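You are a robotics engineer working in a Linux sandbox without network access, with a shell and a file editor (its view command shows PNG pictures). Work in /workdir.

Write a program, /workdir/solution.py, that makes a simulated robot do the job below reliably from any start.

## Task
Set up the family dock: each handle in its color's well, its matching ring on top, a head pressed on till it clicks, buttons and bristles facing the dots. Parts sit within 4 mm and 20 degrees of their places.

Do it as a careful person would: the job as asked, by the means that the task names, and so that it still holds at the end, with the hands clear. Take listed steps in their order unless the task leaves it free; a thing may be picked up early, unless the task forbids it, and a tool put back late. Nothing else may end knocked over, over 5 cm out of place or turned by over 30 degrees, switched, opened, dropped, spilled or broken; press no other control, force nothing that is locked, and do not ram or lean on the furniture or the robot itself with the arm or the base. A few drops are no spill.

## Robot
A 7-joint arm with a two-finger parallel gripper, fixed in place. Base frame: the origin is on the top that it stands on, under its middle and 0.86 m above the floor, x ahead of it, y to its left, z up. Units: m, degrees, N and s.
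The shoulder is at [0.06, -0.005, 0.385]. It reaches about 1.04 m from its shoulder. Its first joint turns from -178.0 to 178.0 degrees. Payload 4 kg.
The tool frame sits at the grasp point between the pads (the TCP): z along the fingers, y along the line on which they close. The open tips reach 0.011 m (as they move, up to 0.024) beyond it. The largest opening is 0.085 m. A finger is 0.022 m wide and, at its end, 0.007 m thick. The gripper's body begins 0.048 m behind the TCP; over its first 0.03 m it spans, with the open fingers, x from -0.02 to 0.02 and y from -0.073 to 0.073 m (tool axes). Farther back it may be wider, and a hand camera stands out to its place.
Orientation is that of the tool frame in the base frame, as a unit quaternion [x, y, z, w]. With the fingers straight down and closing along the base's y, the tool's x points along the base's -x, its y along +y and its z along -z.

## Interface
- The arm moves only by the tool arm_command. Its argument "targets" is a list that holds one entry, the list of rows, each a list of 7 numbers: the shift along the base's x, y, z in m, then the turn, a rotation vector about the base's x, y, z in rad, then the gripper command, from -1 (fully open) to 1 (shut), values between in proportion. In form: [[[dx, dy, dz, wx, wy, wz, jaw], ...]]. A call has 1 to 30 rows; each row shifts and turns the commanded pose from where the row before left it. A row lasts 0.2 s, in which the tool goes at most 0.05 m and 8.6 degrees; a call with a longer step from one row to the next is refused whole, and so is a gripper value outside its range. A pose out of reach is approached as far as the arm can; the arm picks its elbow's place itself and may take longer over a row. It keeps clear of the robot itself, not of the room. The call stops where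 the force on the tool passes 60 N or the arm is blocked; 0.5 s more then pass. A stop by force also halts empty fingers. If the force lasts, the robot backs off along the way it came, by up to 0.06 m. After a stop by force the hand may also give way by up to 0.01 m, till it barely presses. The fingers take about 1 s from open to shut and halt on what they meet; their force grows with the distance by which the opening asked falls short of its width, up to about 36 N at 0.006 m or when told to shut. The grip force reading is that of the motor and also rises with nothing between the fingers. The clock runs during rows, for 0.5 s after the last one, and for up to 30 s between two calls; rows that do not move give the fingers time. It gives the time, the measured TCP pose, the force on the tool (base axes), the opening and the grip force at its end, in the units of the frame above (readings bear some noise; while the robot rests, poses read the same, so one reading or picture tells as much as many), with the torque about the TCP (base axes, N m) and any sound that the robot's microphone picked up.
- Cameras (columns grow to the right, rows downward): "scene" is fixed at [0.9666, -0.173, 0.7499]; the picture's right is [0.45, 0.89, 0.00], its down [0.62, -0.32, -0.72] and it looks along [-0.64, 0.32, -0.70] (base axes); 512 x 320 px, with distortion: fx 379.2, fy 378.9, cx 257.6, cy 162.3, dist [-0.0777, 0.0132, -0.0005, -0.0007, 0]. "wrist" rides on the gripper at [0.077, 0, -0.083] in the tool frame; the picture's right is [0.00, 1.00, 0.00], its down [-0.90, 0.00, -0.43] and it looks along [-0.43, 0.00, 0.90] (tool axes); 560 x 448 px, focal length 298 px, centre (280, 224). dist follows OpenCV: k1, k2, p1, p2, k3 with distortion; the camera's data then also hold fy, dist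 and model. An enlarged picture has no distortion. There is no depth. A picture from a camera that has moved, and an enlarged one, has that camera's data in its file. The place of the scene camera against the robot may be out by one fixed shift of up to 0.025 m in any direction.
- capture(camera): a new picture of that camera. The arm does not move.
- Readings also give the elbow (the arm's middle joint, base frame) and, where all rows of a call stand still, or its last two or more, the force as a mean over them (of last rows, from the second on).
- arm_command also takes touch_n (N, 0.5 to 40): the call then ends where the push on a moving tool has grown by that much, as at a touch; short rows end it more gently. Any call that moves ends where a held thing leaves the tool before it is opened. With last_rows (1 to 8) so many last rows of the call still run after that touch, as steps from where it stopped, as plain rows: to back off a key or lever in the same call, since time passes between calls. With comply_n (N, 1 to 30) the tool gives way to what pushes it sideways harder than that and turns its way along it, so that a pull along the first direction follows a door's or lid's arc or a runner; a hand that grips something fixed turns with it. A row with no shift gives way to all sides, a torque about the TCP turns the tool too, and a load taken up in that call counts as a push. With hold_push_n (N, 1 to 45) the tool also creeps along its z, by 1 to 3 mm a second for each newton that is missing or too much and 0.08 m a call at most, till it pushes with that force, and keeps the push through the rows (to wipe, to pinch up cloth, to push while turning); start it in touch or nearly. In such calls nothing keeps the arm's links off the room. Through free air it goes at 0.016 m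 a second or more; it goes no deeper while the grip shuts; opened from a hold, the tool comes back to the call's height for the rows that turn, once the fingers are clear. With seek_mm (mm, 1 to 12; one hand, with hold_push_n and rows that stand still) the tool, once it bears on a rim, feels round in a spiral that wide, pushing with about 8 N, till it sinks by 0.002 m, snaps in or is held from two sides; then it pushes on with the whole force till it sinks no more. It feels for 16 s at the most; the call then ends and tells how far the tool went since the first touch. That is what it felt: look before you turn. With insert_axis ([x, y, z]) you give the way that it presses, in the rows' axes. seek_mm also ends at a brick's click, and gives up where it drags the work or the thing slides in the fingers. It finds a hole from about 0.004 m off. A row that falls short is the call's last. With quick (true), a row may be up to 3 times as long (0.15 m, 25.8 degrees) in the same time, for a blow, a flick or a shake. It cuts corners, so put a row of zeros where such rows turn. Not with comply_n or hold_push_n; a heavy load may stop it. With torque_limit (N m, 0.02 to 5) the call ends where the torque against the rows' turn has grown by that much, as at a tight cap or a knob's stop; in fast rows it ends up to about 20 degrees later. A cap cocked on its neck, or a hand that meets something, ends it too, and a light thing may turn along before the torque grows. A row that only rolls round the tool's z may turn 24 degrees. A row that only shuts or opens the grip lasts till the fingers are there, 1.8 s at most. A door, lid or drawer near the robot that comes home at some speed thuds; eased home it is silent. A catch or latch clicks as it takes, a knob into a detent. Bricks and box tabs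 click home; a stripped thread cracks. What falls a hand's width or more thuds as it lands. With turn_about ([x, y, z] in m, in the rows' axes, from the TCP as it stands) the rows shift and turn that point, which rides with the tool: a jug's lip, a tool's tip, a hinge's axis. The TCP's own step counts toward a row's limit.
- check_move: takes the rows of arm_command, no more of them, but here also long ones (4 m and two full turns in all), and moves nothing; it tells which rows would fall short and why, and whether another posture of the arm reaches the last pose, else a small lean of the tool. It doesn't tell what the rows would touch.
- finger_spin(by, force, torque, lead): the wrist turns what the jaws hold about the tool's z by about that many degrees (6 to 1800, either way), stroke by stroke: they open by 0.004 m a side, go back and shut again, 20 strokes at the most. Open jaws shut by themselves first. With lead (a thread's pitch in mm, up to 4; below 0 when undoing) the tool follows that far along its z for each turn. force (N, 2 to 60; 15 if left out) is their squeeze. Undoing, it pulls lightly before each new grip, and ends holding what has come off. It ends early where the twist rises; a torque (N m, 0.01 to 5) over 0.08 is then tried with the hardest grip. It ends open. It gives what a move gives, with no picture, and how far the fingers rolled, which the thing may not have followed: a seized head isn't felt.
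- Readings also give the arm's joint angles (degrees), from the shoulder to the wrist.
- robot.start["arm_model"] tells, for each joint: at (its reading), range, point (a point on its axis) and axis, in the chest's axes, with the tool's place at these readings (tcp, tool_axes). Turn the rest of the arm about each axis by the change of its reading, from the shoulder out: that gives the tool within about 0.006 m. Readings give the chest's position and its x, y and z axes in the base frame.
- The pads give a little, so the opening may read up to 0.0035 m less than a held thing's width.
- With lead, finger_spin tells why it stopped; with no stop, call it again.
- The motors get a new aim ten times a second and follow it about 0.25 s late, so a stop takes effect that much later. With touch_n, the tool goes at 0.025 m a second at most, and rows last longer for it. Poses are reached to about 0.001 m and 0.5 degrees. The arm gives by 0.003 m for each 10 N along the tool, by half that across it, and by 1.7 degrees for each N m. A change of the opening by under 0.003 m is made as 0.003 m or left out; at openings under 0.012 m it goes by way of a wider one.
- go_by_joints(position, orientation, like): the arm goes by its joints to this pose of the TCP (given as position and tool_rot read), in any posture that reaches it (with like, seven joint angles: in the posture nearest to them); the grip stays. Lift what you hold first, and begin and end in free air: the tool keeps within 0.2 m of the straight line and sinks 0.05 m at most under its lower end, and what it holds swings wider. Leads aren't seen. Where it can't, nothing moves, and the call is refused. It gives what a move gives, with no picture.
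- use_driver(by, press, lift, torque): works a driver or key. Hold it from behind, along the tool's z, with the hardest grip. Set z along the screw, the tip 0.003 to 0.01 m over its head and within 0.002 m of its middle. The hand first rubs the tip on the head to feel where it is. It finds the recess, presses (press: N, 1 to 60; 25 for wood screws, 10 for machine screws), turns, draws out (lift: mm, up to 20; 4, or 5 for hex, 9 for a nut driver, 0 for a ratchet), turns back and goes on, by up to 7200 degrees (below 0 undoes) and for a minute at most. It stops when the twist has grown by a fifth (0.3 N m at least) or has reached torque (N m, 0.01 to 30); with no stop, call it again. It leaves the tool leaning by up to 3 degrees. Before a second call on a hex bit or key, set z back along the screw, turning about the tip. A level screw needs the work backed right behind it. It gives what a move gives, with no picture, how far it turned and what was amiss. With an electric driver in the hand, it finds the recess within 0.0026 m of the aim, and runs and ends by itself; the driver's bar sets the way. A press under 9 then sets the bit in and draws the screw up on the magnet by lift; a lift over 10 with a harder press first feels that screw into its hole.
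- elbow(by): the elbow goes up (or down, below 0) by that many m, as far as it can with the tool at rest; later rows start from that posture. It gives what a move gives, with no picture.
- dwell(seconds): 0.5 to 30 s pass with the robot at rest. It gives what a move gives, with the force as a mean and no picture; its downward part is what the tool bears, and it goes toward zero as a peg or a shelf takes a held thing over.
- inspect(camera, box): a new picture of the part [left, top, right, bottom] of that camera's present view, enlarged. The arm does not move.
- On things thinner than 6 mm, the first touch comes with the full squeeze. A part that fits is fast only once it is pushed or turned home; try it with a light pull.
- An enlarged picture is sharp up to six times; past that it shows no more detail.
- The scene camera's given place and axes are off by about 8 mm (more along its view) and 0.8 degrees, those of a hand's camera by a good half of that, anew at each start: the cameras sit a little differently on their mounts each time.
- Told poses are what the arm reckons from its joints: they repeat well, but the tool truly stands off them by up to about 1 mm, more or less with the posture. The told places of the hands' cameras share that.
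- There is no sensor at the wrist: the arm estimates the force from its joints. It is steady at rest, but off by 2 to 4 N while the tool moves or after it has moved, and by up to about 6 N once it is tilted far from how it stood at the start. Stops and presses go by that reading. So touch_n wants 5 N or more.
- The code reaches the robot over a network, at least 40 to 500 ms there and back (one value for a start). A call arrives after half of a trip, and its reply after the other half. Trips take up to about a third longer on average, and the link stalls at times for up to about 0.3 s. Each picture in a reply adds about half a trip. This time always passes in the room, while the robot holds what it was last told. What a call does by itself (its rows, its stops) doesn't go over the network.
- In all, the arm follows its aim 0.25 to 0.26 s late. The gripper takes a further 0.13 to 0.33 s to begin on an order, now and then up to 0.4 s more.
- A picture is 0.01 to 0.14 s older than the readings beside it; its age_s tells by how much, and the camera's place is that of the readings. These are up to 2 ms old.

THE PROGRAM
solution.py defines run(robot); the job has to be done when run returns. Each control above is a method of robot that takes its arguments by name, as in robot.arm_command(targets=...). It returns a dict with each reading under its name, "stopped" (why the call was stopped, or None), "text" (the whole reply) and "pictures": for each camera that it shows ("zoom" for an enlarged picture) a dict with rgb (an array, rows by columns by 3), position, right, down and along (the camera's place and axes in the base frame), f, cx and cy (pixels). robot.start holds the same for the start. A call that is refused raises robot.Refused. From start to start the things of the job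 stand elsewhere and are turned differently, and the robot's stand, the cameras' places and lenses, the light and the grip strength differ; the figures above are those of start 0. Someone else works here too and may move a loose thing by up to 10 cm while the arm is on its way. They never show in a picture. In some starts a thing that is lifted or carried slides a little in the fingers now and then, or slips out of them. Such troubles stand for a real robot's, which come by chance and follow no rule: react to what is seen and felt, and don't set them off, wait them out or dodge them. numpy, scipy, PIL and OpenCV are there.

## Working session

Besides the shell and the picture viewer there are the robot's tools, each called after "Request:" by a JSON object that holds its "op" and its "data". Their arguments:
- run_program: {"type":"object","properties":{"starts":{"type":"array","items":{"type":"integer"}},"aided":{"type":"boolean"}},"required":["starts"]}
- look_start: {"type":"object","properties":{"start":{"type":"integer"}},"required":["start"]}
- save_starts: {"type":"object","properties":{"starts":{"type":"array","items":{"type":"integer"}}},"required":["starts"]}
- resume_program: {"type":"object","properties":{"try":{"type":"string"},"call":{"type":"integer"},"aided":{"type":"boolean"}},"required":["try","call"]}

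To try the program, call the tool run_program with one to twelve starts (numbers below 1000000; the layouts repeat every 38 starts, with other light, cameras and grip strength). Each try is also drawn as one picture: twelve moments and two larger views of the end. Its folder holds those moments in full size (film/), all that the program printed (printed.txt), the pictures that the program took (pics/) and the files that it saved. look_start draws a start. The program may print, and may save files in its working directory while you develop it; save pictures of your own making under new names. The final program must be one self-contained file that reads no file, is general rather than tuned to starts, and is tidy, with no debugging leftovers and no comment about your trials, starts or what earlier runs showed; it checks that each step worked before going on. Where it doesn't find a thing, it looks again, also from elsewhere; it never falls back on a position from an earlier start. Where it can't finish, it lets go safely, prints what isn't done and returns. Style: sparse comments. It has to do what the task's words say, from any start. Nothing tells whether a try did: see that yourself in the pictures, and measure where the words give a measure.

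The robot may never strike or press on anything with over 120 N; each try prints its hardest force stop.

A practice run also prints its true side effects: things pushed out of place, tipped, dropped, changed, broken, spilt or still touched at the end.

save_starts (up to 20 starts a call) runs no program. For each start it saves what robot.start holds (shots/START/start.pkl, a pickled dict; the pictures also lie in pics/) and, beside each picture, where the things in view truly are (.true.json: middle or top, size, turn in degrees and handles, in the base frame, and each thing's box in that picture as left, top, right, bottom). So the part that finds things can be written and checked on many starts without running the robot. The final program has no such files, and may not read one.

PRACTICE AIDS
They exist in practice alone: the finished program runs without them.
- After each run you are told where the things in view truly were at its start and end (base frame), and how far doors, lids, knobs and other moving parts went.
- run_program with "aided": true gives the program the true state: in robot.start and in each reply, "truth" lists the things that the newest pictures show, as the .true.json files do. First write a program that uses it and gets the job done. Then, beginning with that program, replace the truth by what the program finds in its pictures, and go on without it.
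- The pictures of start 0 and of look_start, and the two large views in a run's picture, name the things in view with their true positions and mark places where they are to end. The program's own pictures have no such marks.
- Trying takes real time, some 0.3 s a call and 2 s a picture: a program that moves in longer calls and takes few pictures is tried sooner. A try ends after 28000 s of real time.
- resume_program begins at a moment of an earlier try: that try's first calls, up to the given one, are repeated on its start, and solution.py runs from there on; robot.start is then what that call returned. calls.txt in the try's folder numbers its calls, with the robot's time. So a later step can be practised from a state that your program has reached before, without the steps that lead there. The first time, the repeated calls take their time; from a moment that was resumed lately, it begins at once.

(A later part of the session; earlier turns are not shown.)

View /workdir/tmp/m1.png

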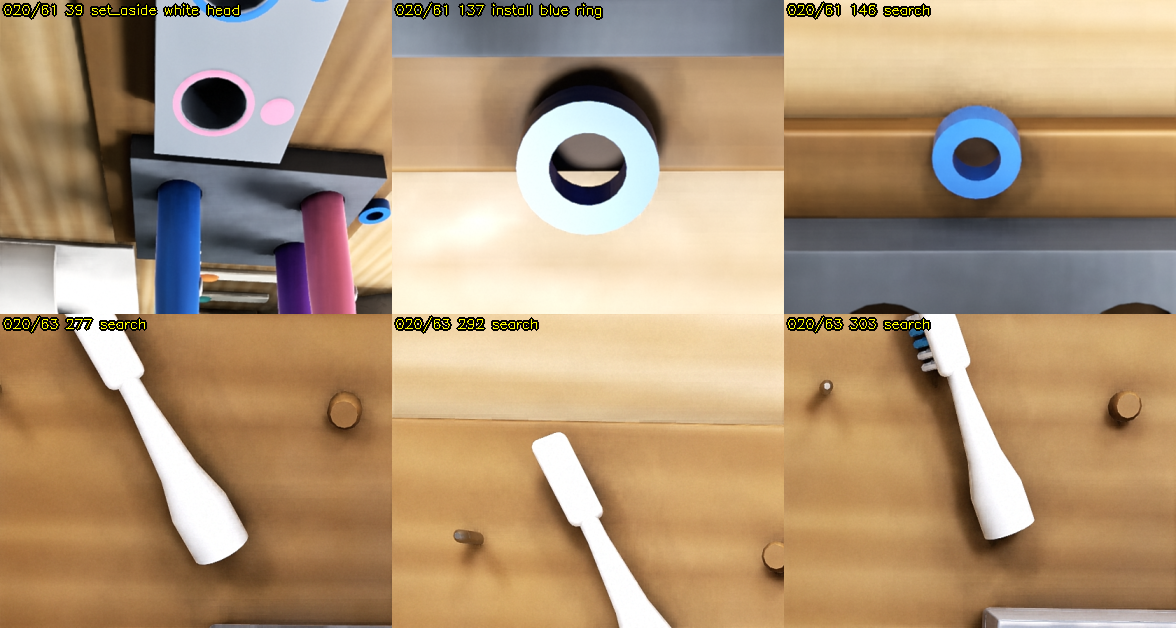

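```bash
cd /workdir; cat build.sh; wc -l src/*.py; cat src/a_base.py src/b_arm.py
```

```text
#!/bin/sh
# usage: build.sh [dev]
cd /workdir
{ cat src/a_base.py; echo; echo; cat src/b_arm.py src/c_eye.py; echo; echo; cat src/d_plan.py src/e_job.py; } | python3 -c "
import sys,re
s=sys.stdin.read(); sys.stdout.write(re.sub(r'\n{4,}','\n\n\n',s).rstrip()+'\n')" > solution.py
if [ "$1" = dev ]; then { echo; cat src/spy.py src/dev.py; } >> solution.py; fi
if [ "$2" = faults ]; then cat src/faults.py >> solution.py; fi
python3 -c "import ast;ast.parse(open('solution.py').read())" && wc -l solution.py
  164 src/a_base.py
  200 src/b_arm.py
  552 src/c_eye.py
  197 src/d_plan.py
   76 src/dev.py
  534 src/e_job.py
   28 src/faults.py
   27 src/spy.py
  201 src/stub.py
 1979 total
"""Sets up the family dock: handles into their wells, rings onto the handles, heads pressed on.

Lengths are in mm and angles in degrees. The board's frame has x along the dock and -y towards the dots.
"""
import collections
import copy
import functools
import itertools

import cv2
import numpy as np
from scipy.optimize import linear_sum_assignment
from scipy.spatial.transform import Rotation

X, Y, Z = np.eye(3)

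BOARD_TOP, TRAY_TOP, DOCK_TOP, WELL_FLOOR = 12.0, 30.0, 44.0, 22.0
LEVELS = np.array([0, BOARD_TOP, WELL_FLOOR, TRAY_TOP, DOCK_TOP])
WELLS = np.array([[x, 40.0, DOCK_TOP] for x in (-84, -28, 28, 84)])
DOTS = WELLS - 29.05 * Y
RIM_RADIUS, BORE_RADIUS, DOT_RADIUS = 18.0, 14.5, 7.38

# Outlines of the parts as (height over the foot, radius).
PROFILES = {
    'handle': np.array([(0, 0), (0, 13.5), (81, 13.5), (92, 12.7), (116.5, 11.6), (118, 10.3), (118, 5.5),
                        (125, 5.5), (126, 4.8), (126, 2), (142.3, 2), (144, 1.1), (144, 0)], float),
    'ring': np.array([(0, 6.1), (0, 11.2), (8, 11.2), (8, 6.1), (0, 6.1)], float),
    'head': np.array([(0, 0), (0, 8), (13, 8), (24, 5.2), (44, 3.1), (75, 2.5), (75, 0)], float),
}
SEATS = {'handle': WELL_FLOOR, 'ring': WELL_FLOOR + 118, 'head': WELL_FLOOR + 126}

# What the hand keeps off, in the board's frame: x, y, half length, half width, rounding, top, slack.
FIXTURES = np.array([
    (0, 0, 2000, 2000, 0, 0, 3),
    (0, 0, 270, 100, 0, BOARD_TOP, 3),
    (-202.5, 2.5, 65.5, 80.5, 0, TRAY_TOP, 2),
    (0, 32.7, 118, 33, 0, DOCK_TOP, 2),
    *[(x, -67, 0, 0, 5, 22, 2) for x in (-80, -30, 20, 70)],
    *[(x, y, 0, 0, 3, 24, 2) for x in (170, 235) for y in (-66, 78)],
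    (-390, 200, 96, 115, 0, 15, 2),
    (-390, 250, 96, 115, 0, 90, 0),
    (-180, 250, 71, 50, 0, 52, 0),
    (-20, 205, 60, 65, 0, 64, 0),
    (16, 241, 0, 0, 14, 88, 0),
    (160, 220, 60, 80, 0, 43, 0),
    (152, 228, 0, 0, 53, 150, 0),
    (455, 240, 50, 60, 0, 300, 0),
    (490, -35, 0, 0, 43, 90, 0),
    (0, 700, 2000, 460, 0, 2000, 0),
], float)
# The robot's own plate and post, as boxes in the base frame.
STAND = np.array([[(-90, -130, -50), (130, 217, 105)], [(-95, 130, -50), (-15, 210, 2000)]])


class Trouble(Exception):
    """A step did not come out as it should."""


def unit(v):
    return v / (np.linalg.norm(v, axis=-1, keepdims=True) + 1e-12)


def turn(axis, degrees):
    return Rotation.from_rotvec(np.asarray(axis, float) * degrees, degrees=True).as_matrix()


def rotvec(R):
    return Rotation.from_matrix(R).as_rotvec(degrees=True)


def angle(a, b):
    return np.degrees(np.arccos(np.clip(unit(a) @ unit(b), -1, 1)))


def azimuth(v):
    return np.degrees(np.arctan2(v[1], v[0]))


def wrap(degrees):
    return (degrees + 180) % 360 - 180


def swing(a, b):
    """The shortest rotation that takes direction a to b."""
    return turn(unit(np.cross(a, b)), angle(a, b))


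def downward(yaw, pitch=0.0):
    """Fingers down with the camera towards yaw; pitch swings the fingers towards the camera's side."""
    return turn(Z, yaw) @ turn(X, 180) @ turn(Y, pitch)


class Pose:
    def __init__(self, p, R=None):
        self.p = np.array(p, float)
        self.R = np.eye(3) if R is None else R

    def __matmul__(self, other):
        if isinstance(other, Pose):
            return Pose(self @ other.p, self.R @ other.R)
        return np.asarray(other) @ self.R.T + self.p

    def __add__(self, shift):
        return Pose(self.p + shift, self.R)

    def inv(self):
        return Pose(-self.p @ self.R, self.R.T)

    @property
    def axis(self):
        return self.R[:, 2]


RING_FLIP = Pose(8 * Z, turn(X, 180))


class Part:
    """A handle, ring or head. Its pose has the foot as origin, z along its axis and -y as its face."""

    def __init__(self, kind, colour, pose=None):
        self.kind, self.colour = kind, colour
        self.profile = PROFILES[kind]
        self.length, self.radius = self.profile.max(0)
        self.shown = (0, self.length)
        self.pose, self.faced, self.well, self.flaw, self.failed_grasps = pose, False, None, None, []

    def __str__(self):
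        return f'{self.colour} {self.kind}'

    @property
    def centre(self):
        return self.pose @ (self.length / 2 * Z)

    @property
    def tilt(self):
        return angle(self.pose.axis, Z)

    @property
    def fallen(self):
        return self.kind != 'ring' and self.tilt >= 15

    def forget(self):
        self.pose, self.faced, self.well, self.flaw = None, False, None, None

    def distance_to(self, point):
        return np.linalg.norm((np.linspace(*self.ends(self.pose), 12) - point)[:, :2], axis=1).min()

    def radius_at(self, height):
        return np.interp(height, *self.profile[1:3 if self.kind == 'ring' else -1].T, left=0, right=0)

    def ends(self, pose):
        return pose @ np.outer(self.shown, Z)

    def lowest(self, pose):
        heights, radii = self.profile.T
        return pose.p[2] + (heights * pose.axis[2] - radii * np.hypot(*pose.axis[:2])).min()

    def section(self, low, high, colour):
        """The part as far as it shows between two heights."""
        piece = copy.copy(self)
        piece.shown, piece.colour = (low, high), colour
        return piece


# ---------------------------------------------------------------- the arm

SHOULDER = np.array([60.0, 0.0, 385.0])
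UPPER_ARM, FOREARM, WRIST_TO_TCP = 420.8, 314.3, 309.5
TOUCH = 'changed by as much as was asked'
HAND_BODY = np.array([(-20, -14, -95, 20, 14, -62), (-38, -25, -140, 38, 25, -82), (-27, -45, -140, 27, 45, -82),
                      (-56, -18, -128, -30, 18, -82), (62, -15, -124, 106, 15, -80), (36, -15, -132, 62, 15, -108),
                      (36, -52, -178, 82, 52, -126), (-46, -46, -370, 46, 46, -140)]).reshape(-1, 2, 3)


def tip_reach(opening):
    return np.sqrt(57.5 ** 2 - (opening / 2 - 5.5) ** 2) - 33


def finger_boxes(opening):
    """Both fingers as boxes (low corner, high corner) in the tool's frame."""
    w, e = opening / 2, tip_reach(opening)
    one = np.array([(-11, w, e - 38, 11, w + 7.5, e), (-11.5, w + 3, e - 40, 11.5, w + 13, e - 8),
                    (-14.5, w, e - 52, 14.5, w + 33, e - 34), (-20, w, -50, 20, w + 20, e - 38),
                    (-10, w, -50, 10, w + 42, e - 50), (-20, 12, -95, 20, 73, -50)]).reshape(-1, 2, 3)
    return np.sort(np.concatenate([one, one * [1, -1, 1]]), axis=1)


@functools.cache
def hand_points(opening, shut):
    """Points on the open hand and on its pads half shut, as far forward as the fingers get in shutting."""
    points = []
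    for low, high in [*finger_boxes(opening), *finger_boxes((opening + shut) / 2)[::6], *HAND_BODY]:
        step = 7 if high[2] > -60 else 12 if high[2] > -135 else 30
        grid = np.array(list(itertools.product(*[np.linspace(a, b, int((b - a) / step) + 2)
                                                 for a, b in zip(low, high)])))
        rim = (np.isclose(grid, low) | np.isclose(grid, high)).sum(1) >= 2
        points.append(grid[rim | np.isclose(grid[:, 2], high[2])])
    return np.vstack(points) + (tip_reach(shut) - tip_reach(opening)) * Z


def wrist_of(pose):
    return pose.p - WRIST_TO_TCP * pose.axis - SHOULDER


def spin_of(pose):
    """The hand's turn from camera-outward; the last joint ends near 180."""
    return wrap(azimuth(swing(pose.axis, -Z) @ pose.R[:, 0]) - azimuth(wrist_of(pose)))


def posture(pose):
    """The span from shoulder to wrist and the wrist's twist, bend and roll, with the elbow up."""
    wrist = wrist_of(pose)
    span, hinge = np.linalg.norm(wrist), unit(np.cross(Z, wrist))
    dip = np.degrees(np.arccos(np.clip((span ** 2 + FOREARM ** 2 - UPPER_ARM ** 2) / (2 * span * FOREARM), -1, 1)))
    forearm = unit(turn(hinge, dip) @ wrist)
    R = np.array([np.cross(hinge, forearm), hinge, forearm]) @ pose.R
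    side = np.copysign(1, R[0, 2])
    return span, -azimuth(side * R[:, 2]), side * angle(R[:, 2], Z), azimuth(side * R[2])


def strain(pose):
    """Grows as the arm nears its limits; infinite past them."""
    span, twist, bend, roll = posture(pose)
    wrist = wrist_of(pose)
    out = np.hypot(*wrist[:2])
    roomy = span <= 722 and out > 170 and np.hypot(out, max(wrist[2], 0)) > 243
    if not roomy or abs(bend) > 106 or max(abs(roll), abs(spin_of(pose))) > 152:
        return np.inf
    return max(0, 300 - span) / 5 + max(0, abs(twist) - 45) / 10


def within_reach(pose):
    """The pose, drawn in towards the base if the arm is too short for it."""
    while np.hypot(*wrist_of(pose)[:2]) > 200:
        span, _, bend, _ = posture(pose)
        if span <= 722 and bend <= 106:
            break
        pose = pose + -4 * unit(wrist_of(pose) * [1, 1, 0])
    return pose


def between(a, b, t):
    return Pose(a.p + (b.p - a.p) * t, turn(rotvec(b.R @ a.R.T), t) @ a.R)


def degrees_apart(a, b):
    return np.linalg.norm(rotvec(b.R @ a.R.T))


def is_over(a, b, reach, degrees):
    return np.hypot(*(a.p - b.p)[:2]) < reach and degrees_apart(a, b) < degrees


def line(a, b, step=40.0):
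    n = int(max(np.linalg.norm(b.p - a.p) / step, degrees_apart(a, b) / 8)) + 1
    return [between(a, b, t) for t in np.arange(1, n + 1) / n]


def sweep(a, b, roll):
    """A way from a to b that goes round the base and never turns the wrist through its end."""
    def split(pose, near):
        out = pose.p - SHOULDER
        around = azimuth(out)
        spin = near + wrap(spin_of(pose) - near) + wrap(azimuth(wrist_of(pose)) - around)
        return np.r_[around, np.hypot(*out[:2]), pose.p[2], spin, turn(Z, -around) @ rotvec(swing(-Z, pose.axis))]

    def join(q):
        R = turn(Z, q[0])
        return Pose(SHOULDER * [1, 1, 0] + R @ [q[1], 0, q[2]], R @ turn(q[4:], 1) @ downward(q[3]))

    q = split(a, roll)
    d = split(b, 0) - q
    length = np.linalg.norm([np.radians(d[0]) * max(q[1], q[1] + d[1]), d[1], d[2]])
    n = int(max(length / 40, (abs(d[0] + d[3]) + np.linalg.norm(d[4:])) / 7.5, abs(d[0]) / 6)) + 1
    return [join(q + d * t) for t in np.arange(1, n + 1) / n]


class Arm:
    """Moves the arm. `pose` is the measured pose of the tool and `aim` the commanded one."""

    def __init__(self, robot):
        self.robot = robot
        self._read(robot.start)
        self.aim, self.opening, self.heard = self.pose, self.width, ''

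    def _read(self, reply):
        self.pose = Pose(1e3 * np.array(reply['position']), Rotation.from_quat(reply['tool_rot']).as_matrix())
        self.width = 1e3 * reply['gripper_width']
        self.force = np.array(reply['wrist_force'])
        self.joints = np.array(reply['joint angles'])

    def _rows(self, path):
        jaw = float(np.clip(1 - 2 * self.opening / 85.3, -1, 1))
        return [[*((b.p - a.p) / 1e3).tolist(), *np.radians(rotvec(b.R @ a.R.T)).tolist(), jaw]
                for a, b in zip([self.aim] + path, path)]

    def follow(self, path, **options):
        """Runs through the poses; gives why it stopped short, or None."""
        self.heard = ''
        for i in range(0, len(path), 30):
            piece = path[i:i + 30]
            reply = self.robot.arm_command(targets=[self._rows(piece)], **options)
            self._read(reply)
            self.heard += str(reply.get('heard', ''))
            stop = reply['stopped'] or next((key for key in reply if 'as far as the arm can' in key), None)
            if stop:
                way = unit(piece[-1].p - self.aim.p)
                self.aim = self.aim + way * (way @ (self.pose.p - self.aim.p)) if TOUCH in stop else self.pose
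                return stop
            self.aim = piece[-1]
        return None

    def move(self, *goals, step=40.0):
        path = [pose for a, b in zip([self.aim, *goals], goals) for pose in line(a, b, step)]
        stop = self.follow(path + path[-1:])
        if stop:
            raise Trouble(f'the arm was stopped ({stop})')

    def lower(self, height, touch=10):
        """Goes straight down to the height or till it touches; gives how far above that it ended."""
        stop = self.follow(line(self.aim, self.aim + (height - self.aim.p[2]) * Z, 5), touch_n=touch)
        if stop and TOUCH not in stop:
            raise Trouble(f'the arm was stopped ({stop})')
        return self.pose.p[2] - height

    def rise(self, by):
        """Goes up by so much, as straight as the arm's length allows."""
        self.move(*map(within_reach, line(self.aim, self.aim + by * Z, 16)))

    def grip(self, opening):
        self.opening = opening
        self.follow([self.aim])

    def can_follow(self, path):
        coarse = path[::-(len(path) // 30 + 1)][::-1]
        return 'would fall short' not in self.robot.check_move(targets=[self._rows(coarse)])

    def unwind(self, pose):
        """Goes to the pose by the joints, elbow up."""
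        like = [azimuth(wrist_of(pose)), 45, 0, 70, *posture(pose)[1:]]
        self._read(self.robot.go_by_joints(position=(pose.p / 1e3).tolist(), like=[float(q) for q in like],
                                           orientation=Rotation.from_matrix(pose.R).as_quat().tolist()))
        self.aim = self.pose

    def travel(self, goal, level):
        """Rises to the level, crosses over and comes down to the goal."""
        up, over = (within_reach(pose + max(level - pose.p[2], 0) * Z) for pose in (self.aim, goal))
        # Far to the left the elbow is next to the robot's post: it swings clear before anything else.
        left, foot = azimuth(up.p - SHOULDER), Pose(SHOULDER)
        back = min(max(azimuth(over.p - SHOULDER), 80) - left, 0)
        clear = foot @ Pose([0, 0, 0], turn(Z, back)) @ foot.inv() @ up
        path = line(self.aim, up) + [up] + (sweep(up, clear, self.joints[6]) if back else [])
        path += sweep(clear, over, self.joints[6]) + [over] + line(over, goal) + [goal]
        if not self.can_follow(path):
            self.move(within_reach(up + 50 * Z))
            self.unwind(within_reach(over + 50 * Z))
            path = line(self.aim, over) + line(over, goal) + [goal]
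        stop = self.follow(path)
        miss = np.linalg.norm(self.pose.p - self.aim.p)
        self.aim = between(self.aim, self.pose, 1 if miss > 2 else 0.3)
        if stop or miss > 6:
            raise Trouble(f'the arm did not arrive ({stop})')
```

```bash
cd /workdir; cat src/c_eye.py
```

```text
# ---------------------------------------------------------------- pictures

HUES = {'pink': (301, 366), 'blue': (194, 232), 'green': (85, 155), 'purple': (250, 299)}
LEAST_CHROMA = {'pink': 0.12, 'blue': 0.3, 'green': 0.2, 'purple': 0.16}


def ramp(x, middle, width):
    return np.clip((x - middle) / width + 0.5, 0, 1)


def sample(image, pixels):
    flat = pixels.reshape(-1, 2).astype(np.float32)
    flat = np.pad(flat, ((0, -len(flat) % 1024), (0, 0))).reshape(-1, 1024, 2)
    values = cv2.remap(image, flat, None, cv2.INTER_LINEAR, borderMode=cv2.BORDER_REPLICATE)
    return values.reshape(-1, *image.shape[2:])[:pixels.size // 2].reshape(pixels.shape[:-1] + image.shape[2:])


def blocked(points, eye, boxes):
    """Whether a box lies between each of the points and the eye."""
    way = (eye - points)[..., None, None, :]
    t = (boxes - points[..., None, None, :]) / np.where(np.abs(way) < 1e-9, 1e-9, way)
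    enter, leave = t.min(-2).max(-1), t.max(-2).min(-1)
    return ((enter < leave) & (leave > 0) & (enter < 1)).any(-1)


class View:
    """A picture with its camera. `fix` is the camera's true pose against its told one."""

    def __init__(self, picture, fix=Pose([0, 0, 0]), mount=None, opening=None):
        axes = np.c_[picture['right'], picture['down'], picture['along']]
        self.told = Pose(1e3 * np.array(picture['position']), Rotation.from_matrix(axes).as_matrix())
        self.fix, self.opening = fix, opening
        self.tool = mount and self.told @ mount.inv()
        self.rgb = np.asarray(picture['rgb'], np.float32) / 255
        self.size = np.array(self.rgb.shape[1::-1])
        self.f, self.middle = picture['f'], np.array([picture['cx'], picture['cy']])
        self.k1, self.k2 = (list(picture.get('dist', ())) + [0, 0])[:2]
        self.layers = {}

    @property
    def pose(self):
        return self.told @ self.fix

    def project(self, points):
        local = self.pose.inv() @ points
        flat = local[..., :2] / np.maximum(local[..., 2:], 1)
        if self.k1:
            square = np.minimum((flat ** 2).sum(-1, keepdims=True), 1.5)
            flat = flat * (1 + self.k1 * square + self.k2 * square ** 2)
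        return flat * self.f + self.middle - 0.5

    def cast(self, pixels, height):
        """Where the pixels' rays come down to the height."""
        flat = (np.asarray(pixels) + 0.5 - self.middle) / self.f
        rays = np.concatenate([flat, np.ones_like(flat[..., :1])], -1) @ self.pose.R.T
        return self.pose.p + rays * (height - self.pose.p[2]) / np.minimum(rays[..., 2:], -0.05)

    def grain(self, point):
        """The size of a pixel at the point."""
        return max((self.pose.inv() @ point)[2], 20) / self.f

    def apart(self, a, b):
        """How far two points lie apart across the line of sight."""
        return np.linalg.norm(self.project(a) - self.project(b)) * self.grain(b)

    def layer(self, name):
        """The picture as one quantity: the likeness to a colour, darkness, warmth, chroma or plain tones."""
        if name not in self.layers:
            rgb = cv2.GaussianBlur(self.rgb, (0, 0), 0.8)
            high, low = rgb.max(2), rgb.min(2)
            chroma = (high - low) / (high + 0.06)
            if name in HUES:
                start, end = HUES[name]
                # Glare turns blue into cyan; in the shade, the wood's light reddens purple and pink.
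                glare, shade = 14 * ramp(high, 0.95, 0.08), 24 * ramp(-high, -0.84, 0.25)
                start, end = start + {'blue': -glare, 'pink': shade}.get(name, 0), end + shade * (name == 'purple')
                off = np.abs(wrap(cv2.cvtColor(rgb, cv2.COLOR_RGB2HSV)[..., 0] - (start + end) / 2))
                least = LEAST_CHROMA[name] * (1 - 0.55 * ramp(high, 0.9, 0.2))
                image = ramp(-off, (start - end) / 2, 12) * ramp(chroma, least, 0.7 * least)
            else:
                image = {'white': 2.5 * (0.4 * low - chroma), 'dark': -np.log(high + 0.05), 'tones': rgb,
                         'chroma': rgb - rgb.mean(2, keepdims=True),
                         'warm': (rgb[..., :2].min(2) - rgb[..., 2]) / (high + 0.06)}[name]
            self.layers[name] = image.astype(np.float32)
        return self.layers[name]

    def read(self, name, points):
        return sample(self.layer(name), self.project(points))

    def falls(self, name, points, across, depth):
        return self.read(name, points - depth * across) - self.read(name, points + depth * across)

    def sees(self, points):
        """Which of the points are in the picture and not behind the fingers."""
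        pixels = self.project(points)
        seen = ((pixels > 2) & (pixels < self.size - 3)).all(-1)
        if self.tool:
            local = self.tool.inv()
            seen &= ~blocked(local @ points, local @ self.pose.p, finger_boxes(self.opening) + [[-0.7] * 3, [0.7] * 3])
        return seen


class Eye:
    """The camera on the wrist."""

    def __init__(self, robot, arm):
        self.robot, self.arm = robot, arm
        self.finder = View(robot.start['pictures']['wrist'])
        self.mount = arm.pose.inv() @ self.finder.told
        self.fix = self.finder.fix

    def glance(self):
        return View(self.robot.capture(camera='wrist')['pictures']['wrist'], self.fix, self.mount, self.arm.width)

    def zoom(self, points, margin):
        finder = self.finder
        finder.told, finder.fix = self.arm.pose @ self.mount, self.fix
        pixels = np.clip(finder.project(points), 0, finder.size)
        pad = margin / min(map(finder.grain, points))
        low, high = pixels.min(0) - pad, pixels.max(0) + pad
        half = finder.size / 2 * np.clip(((high - low) / finder.size).max(), 1 / 6, 0.98)
        middle = np.clip((low + high) / 2, half, finder.size - half)
        reply = self.robot.inspect(camera='wrist', box=[round(v) for v in (*(middle - half), *(middle + half))])
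        return View(reply['pictures']['zoom'], self.fix, self.mount, self.arm.width)

    def vantage(self, target, R, distance):
        """The tool's pose from which the camera looks at the target."""
        return Pose(target - R @ (self.mount @ (distance * Z)), R)


# ---------------------------------------------------------------- fitting outlines

BRISTLES = np.array([[(-6.3, -13, 50), (6.3, 3.5, 76)]])


def around(angles):
    return np.stack([np.cos(angles), np.sin(angles), 0 * angles], -1)


def inside(part, points):
    radius = np.hypot(points[..., 0], points[..., 1])
    return (radius < part.radius_at(points[..., 2]) - 0.1) & (radius >= part.profile[0, 1])


def outline(part, pose, view):
    """The part's visible edges: points, outward directions, which are silhouette, and the share in view."""
    profile, eye = part.profile, pose.inv() @ view.pose.p
    normals = unit(np.diff(profile, axis=0)) * [1, -1]
    edges = []
    for i, (height, radius) in enumerate(profile[:-1]):
        before, after, (next_height, next_radius) = normals[i - 1], normals[i], profile[i + 1]
        if radius > 0:
            out = around(np.linspace(0, 2 * np.pi, int(16 + 5 * radius), endpoint=False))
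            points = out * radius + height * Z
            faces = [out * n[0] + n[1] * Z for n in (before, after)]
            facing = [((eye - points) * face).sum(1) > 0 for face in faces]
            across = unit(np.cross(np.cross(Z, out), eye - points))
            across *= np.sign((across * (faces[0] + faces[1])).sum(1, keepdims=True))
            rim = facing[0] != facing[1]
            keep = rim | (facing[0] & (before @ after < 0.5))
            edges.append((points[keep], across[keep], rim[keep]))
        if next_height > height:
            t = np.linspace(0, 1, int((next_height - height) / 2) + 3)[1:-1]
            heights, radii = height + t * (next_height - height), radius + t * (next_radius - radius)
            cosine = (radii - after[1] / after[0] * (eye[2] - heights)) / (np.hypot(*eye[:2]) + 1e-9)
            keep = np.abs(cosine) < 0.95
            for side in (-1, 1):
                out = around(np.arctan2(eye[1], eye[0]) + side * np.arccos(cosine[keep]))
                edges.append((out * radii[keep, None] + heights[keep, None] * Z, out * after[0] + after[1] * Z,
                              np.ones(keep.sum(), bool)))
    points, across, rim = (np.concatenate(column) for column in zip(*edges))
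    sight = points[:, None] + unit(eye - points)[:, None] * np.geomspace(0.5, 150, 45)[:, None]
    keep = ~inside(part, sight).any(1) & (points[:, 2] >= part.shown[0]) & (points[:, 2] <= part.shown[1])
    if part.kind == 'head':
        keep &= ~blocked(points, eye, BRISTLES)
    if part.kind == 'handle' and pose.axis[2] > 0.9:
        keep &= (pose @ points)[:, 2] > DOCK_TOP + 4
    whole = keep.sum()
    keep &= view.sees(pose @ points)
    return pose @ points[keep], across[keep] @ pose.R.T, rim[keep], keep.sum() / max(whole, 1)


def find_edges(view, layer, points, across, reach):
    """How far along `across` the picture's edges lie from the points, and how strong they are."""
    step = max(view.grain(points.mean(0)) / 2, reach / 20)
    offsets = step * np.arange(-int(reach / step) - 3, int(reach / step) + 4)
    values = view.read(layer, points[:, None] + across[:, None] * offsets[:, None])
    fall = values[:, :-4] - values[:, 4:]
    fall = np.linalg.norm(fall, axis=2) if fall.ndim == 3 else np.clip(fall, 0, None)
    offsets, rows = offsets[2:-2], np.arange(len(points))
    peak = np.zeros_like(fall)
    peak[:, 1:-1] = fall[:, 1:-1] * (fall[:, 1:-1] >= np.maximum(fall[:, :-2], fall[:, 2:]))
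    best = np.clip((np.sqrt(peak) / (1 + (offsets / reach) ** 2)).argmax(1), 1, len(offsets) - 2)
    a, b, c = fall[rows, best - 1], fall[rows, best], fall[rows, best + 1]
    return offsets[best] + step * np.clip((a - c) / (2 * (a - 2 * b + c) - 1e-9), -1, 1), peak[rows, best]


def robust_solve(rows, offsets, weights, noise, prior, slack):
    """The small motion that explains the offsets; prior and slack are its expected value and spread."""
    step = np.zeros(rows.shape[1])
    for scale in (8, 4, 2, 1.5, 1.5):
        w = weights / (1 + ((offsets - rows @ step) / (scale * noise)) ** 2) / noise ** 2
        step = np.linalg.solve(rows.T @ (rows * w[:, None]) + np.diag(slack ** -2.0),
                               rows.T @ (w * offsets) + prior * slack ** -2.0)
    return step


def motion_rows(points, across, frame):
    """How the points move along `across` with a shift and a turn of the frame."""
    return np.c_[across @ frame.R, np.radians(np.cross(points - frame.p, across) @ frame.R)]


def moved(pose, frame, step):
    return frame @ Pose(step[:3], turn(step[3:6], 1)) @ frame.inv() @ pose


def shifts_within(span, step, ways=(X, Y)):
    steps = step * np.arange(-round(span / step), round(span / step) + 1)
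    return np.array(list(itertools.product(steps, repeat=len(ways)))) @ ways


def aligned(part, pose, view, span, ways=(X, Y)):
    """The pose, shifted along the ways till its outline lies on the picture's edges, as (score, pose)."""
    score, finest = 0.0, max(0.3, view.grain(pose.p))
    while span > 1.6 * finest:
        step = max(finest, span / (9 if len(ways) > 1 else 40))
        points, across, rim, _ = outline(part, pose, view)
        few, shifts = slice(None, None, len(points) // 90 + 1), shifts_within(span, step, ways)
        points, across, rim = points[few] + shifts[:, None], across[few], rim[few]
        if rim.sum() < 8:
            break
        tint = np.clip(view.falls(part.colour, points[:, rim], across[rim], 1.2 * step), -0.5, 0.7)
        edge = np.minimum(np.linalg.norm(view.falls('tones', points, across, 0.8 * step), axis=2), 0.25)
        scores = 0.5 * tint.mean(1) + 2.5 * edge.mean(1)
        score, pose = scores.max(), pose + shifts[scores.argmax()]
        span = 1.6 * step
    return score, pose


def tinted(part, pose, view, spots):
    """How well the spots show the part's colour; glare and a handle's white collar don't count against it."""
    if part.colour == 'white':
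        return ramp(view.read('white', spots), -0.6, 0.4).mean()
    spots = spots[(pose.inv() @ spots)[:, 2] < 117]
    if not len(spots):
        return 0.0
    own, light = view.read(part.colour, spots), view.read('tones', spots).max(1)
    clear = (light > 0.3) & (light < 0.97)
    if max(view.read(colour, spots) @ clear for colour in HUES) > 1.3 * own @ clear + 2:
        return 0.0
    telling = (light < 0.97) | (own > 0.5)
    return own @ telling / (telling.sum() + 2)


def fit(part, start, view, slack, reach=0, frame=None):
    """Fits the part's outline to the picture; gives the pose and the share of the outline that matches."""
    pose, frame = start, frame or Pose(start @ (part.length / 2 * Z))
    grain = view.grain(frame.p)
    fine, noise = max(0.5, 1.5 * grain), max(0.06, 0.35 * grain)
    stages = [(part.colour, span) for span in (reach, reach / 2, reach / 4) if span > fine]
    for layer, span in stages + [('tones', 2 * fine), ('tones', fine)]:
        points, across, rim, share = outline(part, pose, view)
        if rim.sum() < 8:
            return start, 0.0
        if layer != 'tones':
            points, across, rim = points[rim], across[rim], rim[rim]
        offsets, strength = find_edges(view, layer, points, across, span)
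        weights = ramp(strength, *((0.06, 0.08) if layer == 'tones' else (0.2, 0.3))) * 40 / len(points)
        back = frame.inv() @ start @ pose.inv() @ frame
        rows = np.c_[motion_rows(points, across, frame), rim]
        step = robust_solve(rows, offsets, weights, max(noise, span / 8),
                            np.r_[back.p, rotvec(back.R), 0], np.r_[slack, 0.3 * grain])
        pose = moved(pose, frame, step)
    sharp = ramp(strength, 0.05, 0.04) * ramp(-np.abs(offsets - rows @ step), -0.6 * fine, 0.4 * fine)
    tint = tinted(part, pose, view, points[rim] - 2 * fine * across[rim])
    return pose, sharp.mean() * min(1.0, 1.6 * tint) * min(1.0, 3 * share)


# ---------------------------------------------------------------- the dock

MARKS = [(well, RIM_RADIUS) for well in WELLS] + [(dot, DOT_RADIUS) for dot in DOTS]


def spot_dock(view, middle, span, cell=2.0):
    """The board's rough pose from four dark wells in a row with coloured dots before them, or None."""
    grid = np.mgrid[-span:span:cell, -span:span:cell].transpose(2, 1, 0) + middle[:2]
    points = np.dstack([grid, np.full(grid.shape[:2], DOCK_TOP)])
    pixels = view.project(points)
    shown = ((pixels > 0) & (pixels < view.size - 1)).all(-1)
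    dark = sample(view.layer('dark'), pixels)
    beside = np.max([np.roll(cv2.blur(dark, (3, 3)), np.rint(out[:2] * 21 / cell).astype(int), (0, 1))
                     for out in around(np.arange(8) * np.pi / 4)], 0)
    wells = cv2.GaussianBlur(np.clip(cv2.blur(dark, (7, 7)) - beside, -0.3, 1.0) * shown, (0, 0), 1.0)
    dots = cv2.blur(sum(sample(view.layer(colour), pixels) for colour in HUES), (5, 5))
    seeds = np.argwhere(wells > max(0.1, np.quantile(wells, 0.998)))[:, ::-1]
    board, best = None, 0.12
    for yaw in np.arange(0, 360 if len(seeds) else 0, 1.5):
        R = turn(Z, yaw)
        w, d = (sample(image, seeds[:, None] + ((spots - WELLS[1]) @ R.T)[:, :2] / cell)
                for image, spots in ((wells, WELLS), (dots, DOTS)))
        scores = (0.6 * w.min(1) + 0.4 * w.mean(1)) * (0.3 + d.mean(1))
        if scores.max() > best:
            x, y = seeds[scores.argmax()]
            board, best = Pose(points[y, x] - R @ WELLS[1], R), scores.max()
    return board


def circle(centre, radius, view):
    out = around(np.linspace(0, 2 * np.pi, int(3 * radius), endpoint=False))
    points = centre + radius * out
    across = unit(np.cross(np.cross(Z, out), view.pose.p - points))
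    return points, across * np.sign((across * out).sum(1, keepdims=True))


def fit_dock(views, board, slack, spans):
    """Fits the board's pose and the camera's fix to the dock's marks; also gives the share that matches."""
    height, fix = board.p[2], views[0].fix
    for span in spans:
        rows, offsets, weights = [], [], []
        dock = Pose(board @ WELLS.mean(0))
        marks = MARKS if span < 5 else [(well, BORE_RADIUS) for well in WELLS]
        for view, (centre, radius) in itertools.product(views, marks):
            points, across = circle(board @ centre, radius, view)
            if span < 5:
                found, strength = find_edges(view, 'chroma', points, across, span)
                weight = ramp(strength, 0.04, 0.04)
            else:
                shifts = shifts_within(span, 1)
                scores = np.clip(view.falls('dark', points + shifts[:, None], across, 1.5), -0.5, 0.7).mean(1)
                found, weight = across @ shifts[scores.argmax()], ramp(scores.max(), 0.4, 0.2)
            rows.append(np.c_[motion_rows(points, across, dock), -motion_rows(points, across, view.pose)])
            offsets.append(found)
            weights.append(weight * view.sees(points) * 4 / len(points))
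        rows, offsets, weights = map(np.concatenate, (rows, offsets, weights))
        prior = (height - board.p[2]) * np.eye(12)[2]
        step = robust_solve(rows, offsets, weights, min(span, 6) / 6, prior, slack)
        board, fix = moved(board, dock, step), fix @ Pose(step[6:9], turn(step[9:], 1))
        for view in views:
            view.fix = fix
    return board, fix, weights @ (np.abs(offsets - rows @ step) < 0.35) / (weights.sum() + 1)


def track_dock(view, board):
    """The board's pose after it may have crept a little, or None."""
    points, across = map(np.concatenate, zip(*(circle(board @ centre, radius, view) for centre, radius in MARKS)))
    seen, shifts = view.sees(points), shifts_within(12, 0.75)
    if seen.sum() < 30:
        return None
    edges = np.linalg.norm(view.falls('chroma', points[seen] + shifts[:, None], across[seen], 0.8), axis=2)
    board = board + shifts[np.minimum(edges, 0.08).mean(1).argmax()]
    board, _, share = fit_dock([view], board, np.r_[3, 3, [1e-3] * 3, 0.5, [1e-3] * 6], (1.5, 1, 0.8))
    return board if share > 0.55 else None


def well_colours(views, board):
    spots = board @ (DOTS[:, None] + 4 * around(np.arange(6.0)))
    votes = [sum((view.read(colour, spots) * view.sees(spots)).sum(1) for view in views) for colour in HUES]
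    return [list(HUES)[i] for i in linear_sum_assignment(np.transpose(votes), maximize=True)[1]]


# ---------------------------------------------------------------- finding the parts

ATTITUDES = [np.eye(3)] + [turn(Z, a) @ turn(X, tilt) for tilt, step in ((30, 30), (58, 20), (88, 15))
                           for a in range(0, 360, step)]


def level_under(board, points, supports):
    local = (board.inv() @ points)[..., None, :2]
    over = (np.abs(local - supports[:, :2]) < supports[:, 2:4]).all(-1)
    return board.p[2] + (over * supports[:, 5]).max(-1)


def resting(part, R, pixels, height, view, board):
    """The feet of parts that rest in attitude R, their axes at that height being seen at the pixels."""
    supports = FIXTURES[1:2 if part.kind == 'handle' and R[2, 2] > 0.99 else 4]
    rise = height * R[2, 2] - part.lowest(Pose([0, 0, 0], R))
    level = level_under(board, view.cast(pixels, board.p[2] + BOARD_TOP + rise) - height * R[:, 2], supports)
    return view.cast(pixels, (level + rise)[..., None]) - height * R[:, 2]


def ridge_scores(part, view, feet, axis):
    """How well a band of the part's colour and shape runs from each of the feet along the axis."""
    handle = part.kind == 'handle'
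    heights = np.linspace(112, 35 if axis[2] > 0.99 else 5, 9) if handle else np.linspace(3, 48, 9)
    radii = part.radius_at(heights)[:, None]
    sight = unit(view.pose.p - feet)
    side = unit(np.cross(axis, sight))
    spine = feet[:, None] + heights[:, None] * axis
    core = np.minimum(*(view.read(part.colour, spine + s * 0.6 * radii * side[:, None]) for s in (-1, 1)))
    flanks = np.array([spine + s * (radii + 3.5) * side[:, None] for s in (-1, 1)])
    flank = view.read(part.colour, flanks).mean(0)
    past = np.cross(sight, side) * (radii[0] * np.abs(sight @ axis) + 3.5)[:, None]
    end = core[:, 0] - view.read(part.colour, feet + 118 * axis + past if handle else feet - past)
    score = 0.75 * np.clip(core - flank, -0.3, 0.8).mean(1) + 0.25 * np.clip(end, -0.3, 0.8)
    if handle:
        return score
    tufts = feet[:, None] + 63 * axis + np.arange(-9, 10, 3)[:, None] * side[:, None]
    wood = ramp(view.read('warm', flanks), 0.08, 0.08).mean((0, 2))
    return score * (0.6 + 0.4 * wood) + 0.25 * view.read('blue', tufts).max(1) - 0.15


def lone_specks(view, size):
    """Small pale spots with bare wood all round, which is how a standing head's bristles show on the top."""
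    warm = cv2.blur(np.maximum(view.layer('warm'), -0.05), (size // 3 + 1,) * 2)
    ring = np.rint(1.5 * size * around(np.arange(24) * np.pi / 12)[:, :2]).astype(int) + 2 * size
    padded = np.pad(warm, 2 * size, mode='edge')
    beside = np.min([padded[y:y + warm.shape[0], x:x + warm.shape[1]] for x, y in ring], 0)
    return 2 * (beside - warm) * ramp(-view.layer('dark'), -1, 0.3)


def peaks(part, image, size, height, view, board):
    """Upright poses with that height at the image's peaks, as (score, pose)."""
    rows, columns = np.nonzero((image > 0.08) & (image >= cv2.dilate(image, np.ones((size, size)))))
    feet = resting(part, board.R, np.c_[columns, rows], height, view, board) if len(rows) else []
    return [(score, Pose(foot, board.R)) for score, foot in zip(image[rows, columns], feet)]


def sightings(part, view, board):
    """Poses at which the picture may show such a part, as (score, pose), the likeliest first."""
    size = 2 * int(part.radius / view.grain(view.cast(view.size / 2, board.p[2] + 30))) + 3
    near, far = (cv2.blur(view.layer(part.colour), (k, k)) for k in (round(0.8 * size), 2 * size))
    blobs = near - (2 if part.kind == 'ring' else 1) * (6 * far - near) / 5
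    if part.kind == 'ring':
        found = peaks(part, blobs, size, 4, view, board)
    else:
        stride = max(1, round(size / 10))
        coarse = blobs[::stride, ::stride]
        order = np.argsort(-coarse, axis=None)[:min(2500, (coarse > 0.08).sum())]
        pixels = stride * np.column_stack(np.unravel_index(order, coarse.shape))[:, ::-1]
        found = []
        for R in board.R @ ATTITUDES if len(pixels) else ():
            feet = resting(part, R, pixels, 80 if part.kind == 'handle' else 9, view, board)
            scores = ridge_scores(part, view, feet, R[:, 2]) + (0.08 if R[2, 2] > 0.99 else -0.08 * (R[2, 2] > 0.2))
            found += [(scores[i], Pose(feet[i], R)) for i in np.argsort(-scores)[:150] if scores[i] > 0.2]
    if part.kind == 'head':
        found += [(score + 0.5, pose) for score, pose in peaks(part, lone_specks(view, size), size, 64, view, board)]
    return sorted(found, key=lambda sighting: -sighting[0])


def distinct(found, apart, degrees=180):
    """Those of the ranked poses that differ from all before them."""
    kept = []
    for _, pose in found:
        if all(np.linalg.norm(pose.p - other.p) > apart or angle(pose.axis, other.axis) > degrees for other in kept):
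            kept.append(pose)
            yield pose


def settle(part, guess, view, board):
    """Fits a part that rests on something; gives the pose and the quality of the fit."""
    half = part.length / 2 * Z
    pose = aligned(part, guess, view, 6 if part.kind == 'ring' else 14)[1]
    tilt = 3 if abs(guess.axis[2]) < 0.15 and part.kind != 'ring' else 15
    for slack, reach in [((0.5, 0.5, 0.5), 0)] if guess.axis[2] > 0.999 else [((tilt, tilt, 15), 5), ((tilt, tilt, 8), 2)]:
        pose, quality = fit(part, pose, view, np.r_[6, 6, 8, slack], reach)
    gaps = board.p[2] + LEVELS - part.lowest(pose)
    gap, middle = gaps[np.abs(gaps).argmin()], pose @ half
    if abs(gap) < 0.02 * np.linalg.norm(view.pose.p - middle) or 0 < gaps[0] < 25:
        pose = pose + (view.cast(view.project(middle), middle[2] + gap) - middle)
        if angle(pose.axis, Z) < 3:
            level = Pose([*pose.p[:2], part.lowest(pose)], swing(pose.axis, Z) @ pose.R)
            return fit(part, level, view, np.r_[3, 3, [1e-3] * 4])
    return pose, quality


def identify(part, guess, view, board):
    """The pose of such a part near the guess in a close picture, and the quality of its fit."""
    half = part.length / 2 * Z
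    found = [sighting for sighting in sightings(part, view, board)
             if view.apart(sighting[1] @ half, guess @ half) < 20 + part.length / 4]
    if part.kind == 'ring' and found:
        pixel = view.project(found[0][1] @ half)
        found = [aligned(part, Pose(resting(part, R, pixel, 4, view, board), R), view, 6) for R in board.R @ ATTITUDES]
        found.sort(key=lambda sighting: -sighting[0] - 0.1 * (sighting[1].axis[2] > 0.99))
    best = (None, 0.0)
    for start in [guess, *itertools.islice(distinct(found, 25, 20), 6)]:
        pose, quality = settle(part, start, view, board)
        quality -= 0.15 * (part.kind != 'ring' and 8 < angle(pose.axis, Z) < 76)
        if quality > best[1] + 0.03:
            best = pose @ RING_FLIP if part.kind == 'ring' and pose.axis[2] < 0 else pose, quality
        if quality > 0.88:
            break
    return best


def shows_tufts(pose, view):
    """Whether a speck of blue lies where a head at the pose has its bristles."""
    spots = pose @ (63 * Z) + shifts_within(12, 1, view.pose.R.T[:2])
    return 0.01 < view.read('blue', spots).mean() < 0.3


def overlap(part, pose, others, view):
    """The share of the part's length that the view shows before or behind the other parts."""
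    own, shared = view.project(np.linspace(*part.ends(pose), 8)), np.zeros(8, bool)
    for other in others:
        heights = np.linspace(0, other.length, 24)
        gaps = np.linalg.norm(own[:, None] - view.project(other.pose @ np.outer(heights, Z)), axis=2)
        shared |= (gaps * view.grain(other.centre) < np.maximum(other.radius_at(heights), 7) + 2).any(1)
    return shared.mean()


def upright_fit(part, guess, view):
    """Fits a part that stands where it is thought to, but maybe higher."""
    best = (guess, 0.0)
    for start in (guess, aligned(part, guess + 9 * Z, view, 9, [Z])[1]):
        pose, quality = fit(part, aligned(part, start, view, 2.5)[1], view, np.r_[1, 1, 1.5, 0.7, 0.7, 1e-3])
        if quality > best[1] + 0.1:
            best = pose, quality
    return best


def in_hand(part, hold, view):
    """The held part's pose in the tool's frame, with any slide or twist that the picture shows."""
    tool, start = view.tool, view.tool @ hold
    shown, way, span, slack = {
        'handle': (part, start.axis, 36, (0.6, 0.4, 2, 0.4, 0.8, 0.4)),
        'ring': (part, tool.R[:, 0], 6, (2, 0.5, 2, 3, 8, 8)),
        'head': (part.section(0, 14, 'white'), start.axis, 10, (0.3, 0.3, 2, 0.3, 0.3, 0.3))}[part.kind]
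    pose = aligned(shown, start, view, span, [way])[1]
    pose, quality = fit(shown, pose, view, np.array(slack), frame=tool + 15 * tool.axis)
    if quality < 0.3:
        pose = start
    faced = part.kind != 'ring' and facing(part, pose, view)
    return tool.inv() @ (faced if faced and degrees_apart(faced, pose) > 21 else pose)


def mark_of(kind):
    """Points and normals of the button or the blue tufts, their colour, and how far off it is plain again."""
    if kind == 'handle':
        points = [(x, -14.5, 82.3 + z) for x in range(-6, 7) for z in range(-6, 7) if np.hypot(x, z) < 6.1]
        return np.array(points), np.tile(-Y, (len(points), 1)), 'white', 18
    heights = np.arange(61.3, 68)
    faces = [((x, -11.5, z), -Y) for x in range(-4, 5) for z in heights]
    faces += [((4.2 * s, y, z), s * X) for s in (-1, 1) for y in np.arange(-10.5, -3) for z in heights]
    return *map(np.array, zip(*faces)), 'blue', 8


def facing(part, pose, view):
    """The pose, turned about its axis to where the picture shows the part's face, or None."""
    points, normals, colour, apart = mark_of(part.kind)
    spins = np.arange(0, 360, 2)
    options = [pose @ Pose([0, 0, 0], turn(Z, spin)) for spin in spins]
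    spots = np.array([option @ points for option in options])
    sight = unit(view.pose.p - spots.mean((0, 1)))
    area = np.clip([normals @ (sight @ option.R) for option in options], 0, None) * view.sees(spots)
    marked = view.read(colour, spots)
    plain = np.maximum(*(view.read(colour, spots + s * apart * pose.axis) for s in (-1, 1)))
    scores = (area * (np.tanh(5 * (marked - plain)) - 0.25)).sum(1)
    if scores.max() < 8:
        return None
    near = (np.abs(wrap(spins - spins[scores.argmax()])) <= 14) & (scores > 0)
    return options[np.where(near, (area * marked).sum(1) / (area.sum(1) + 1e-9), -np.inf).argmax()]
```

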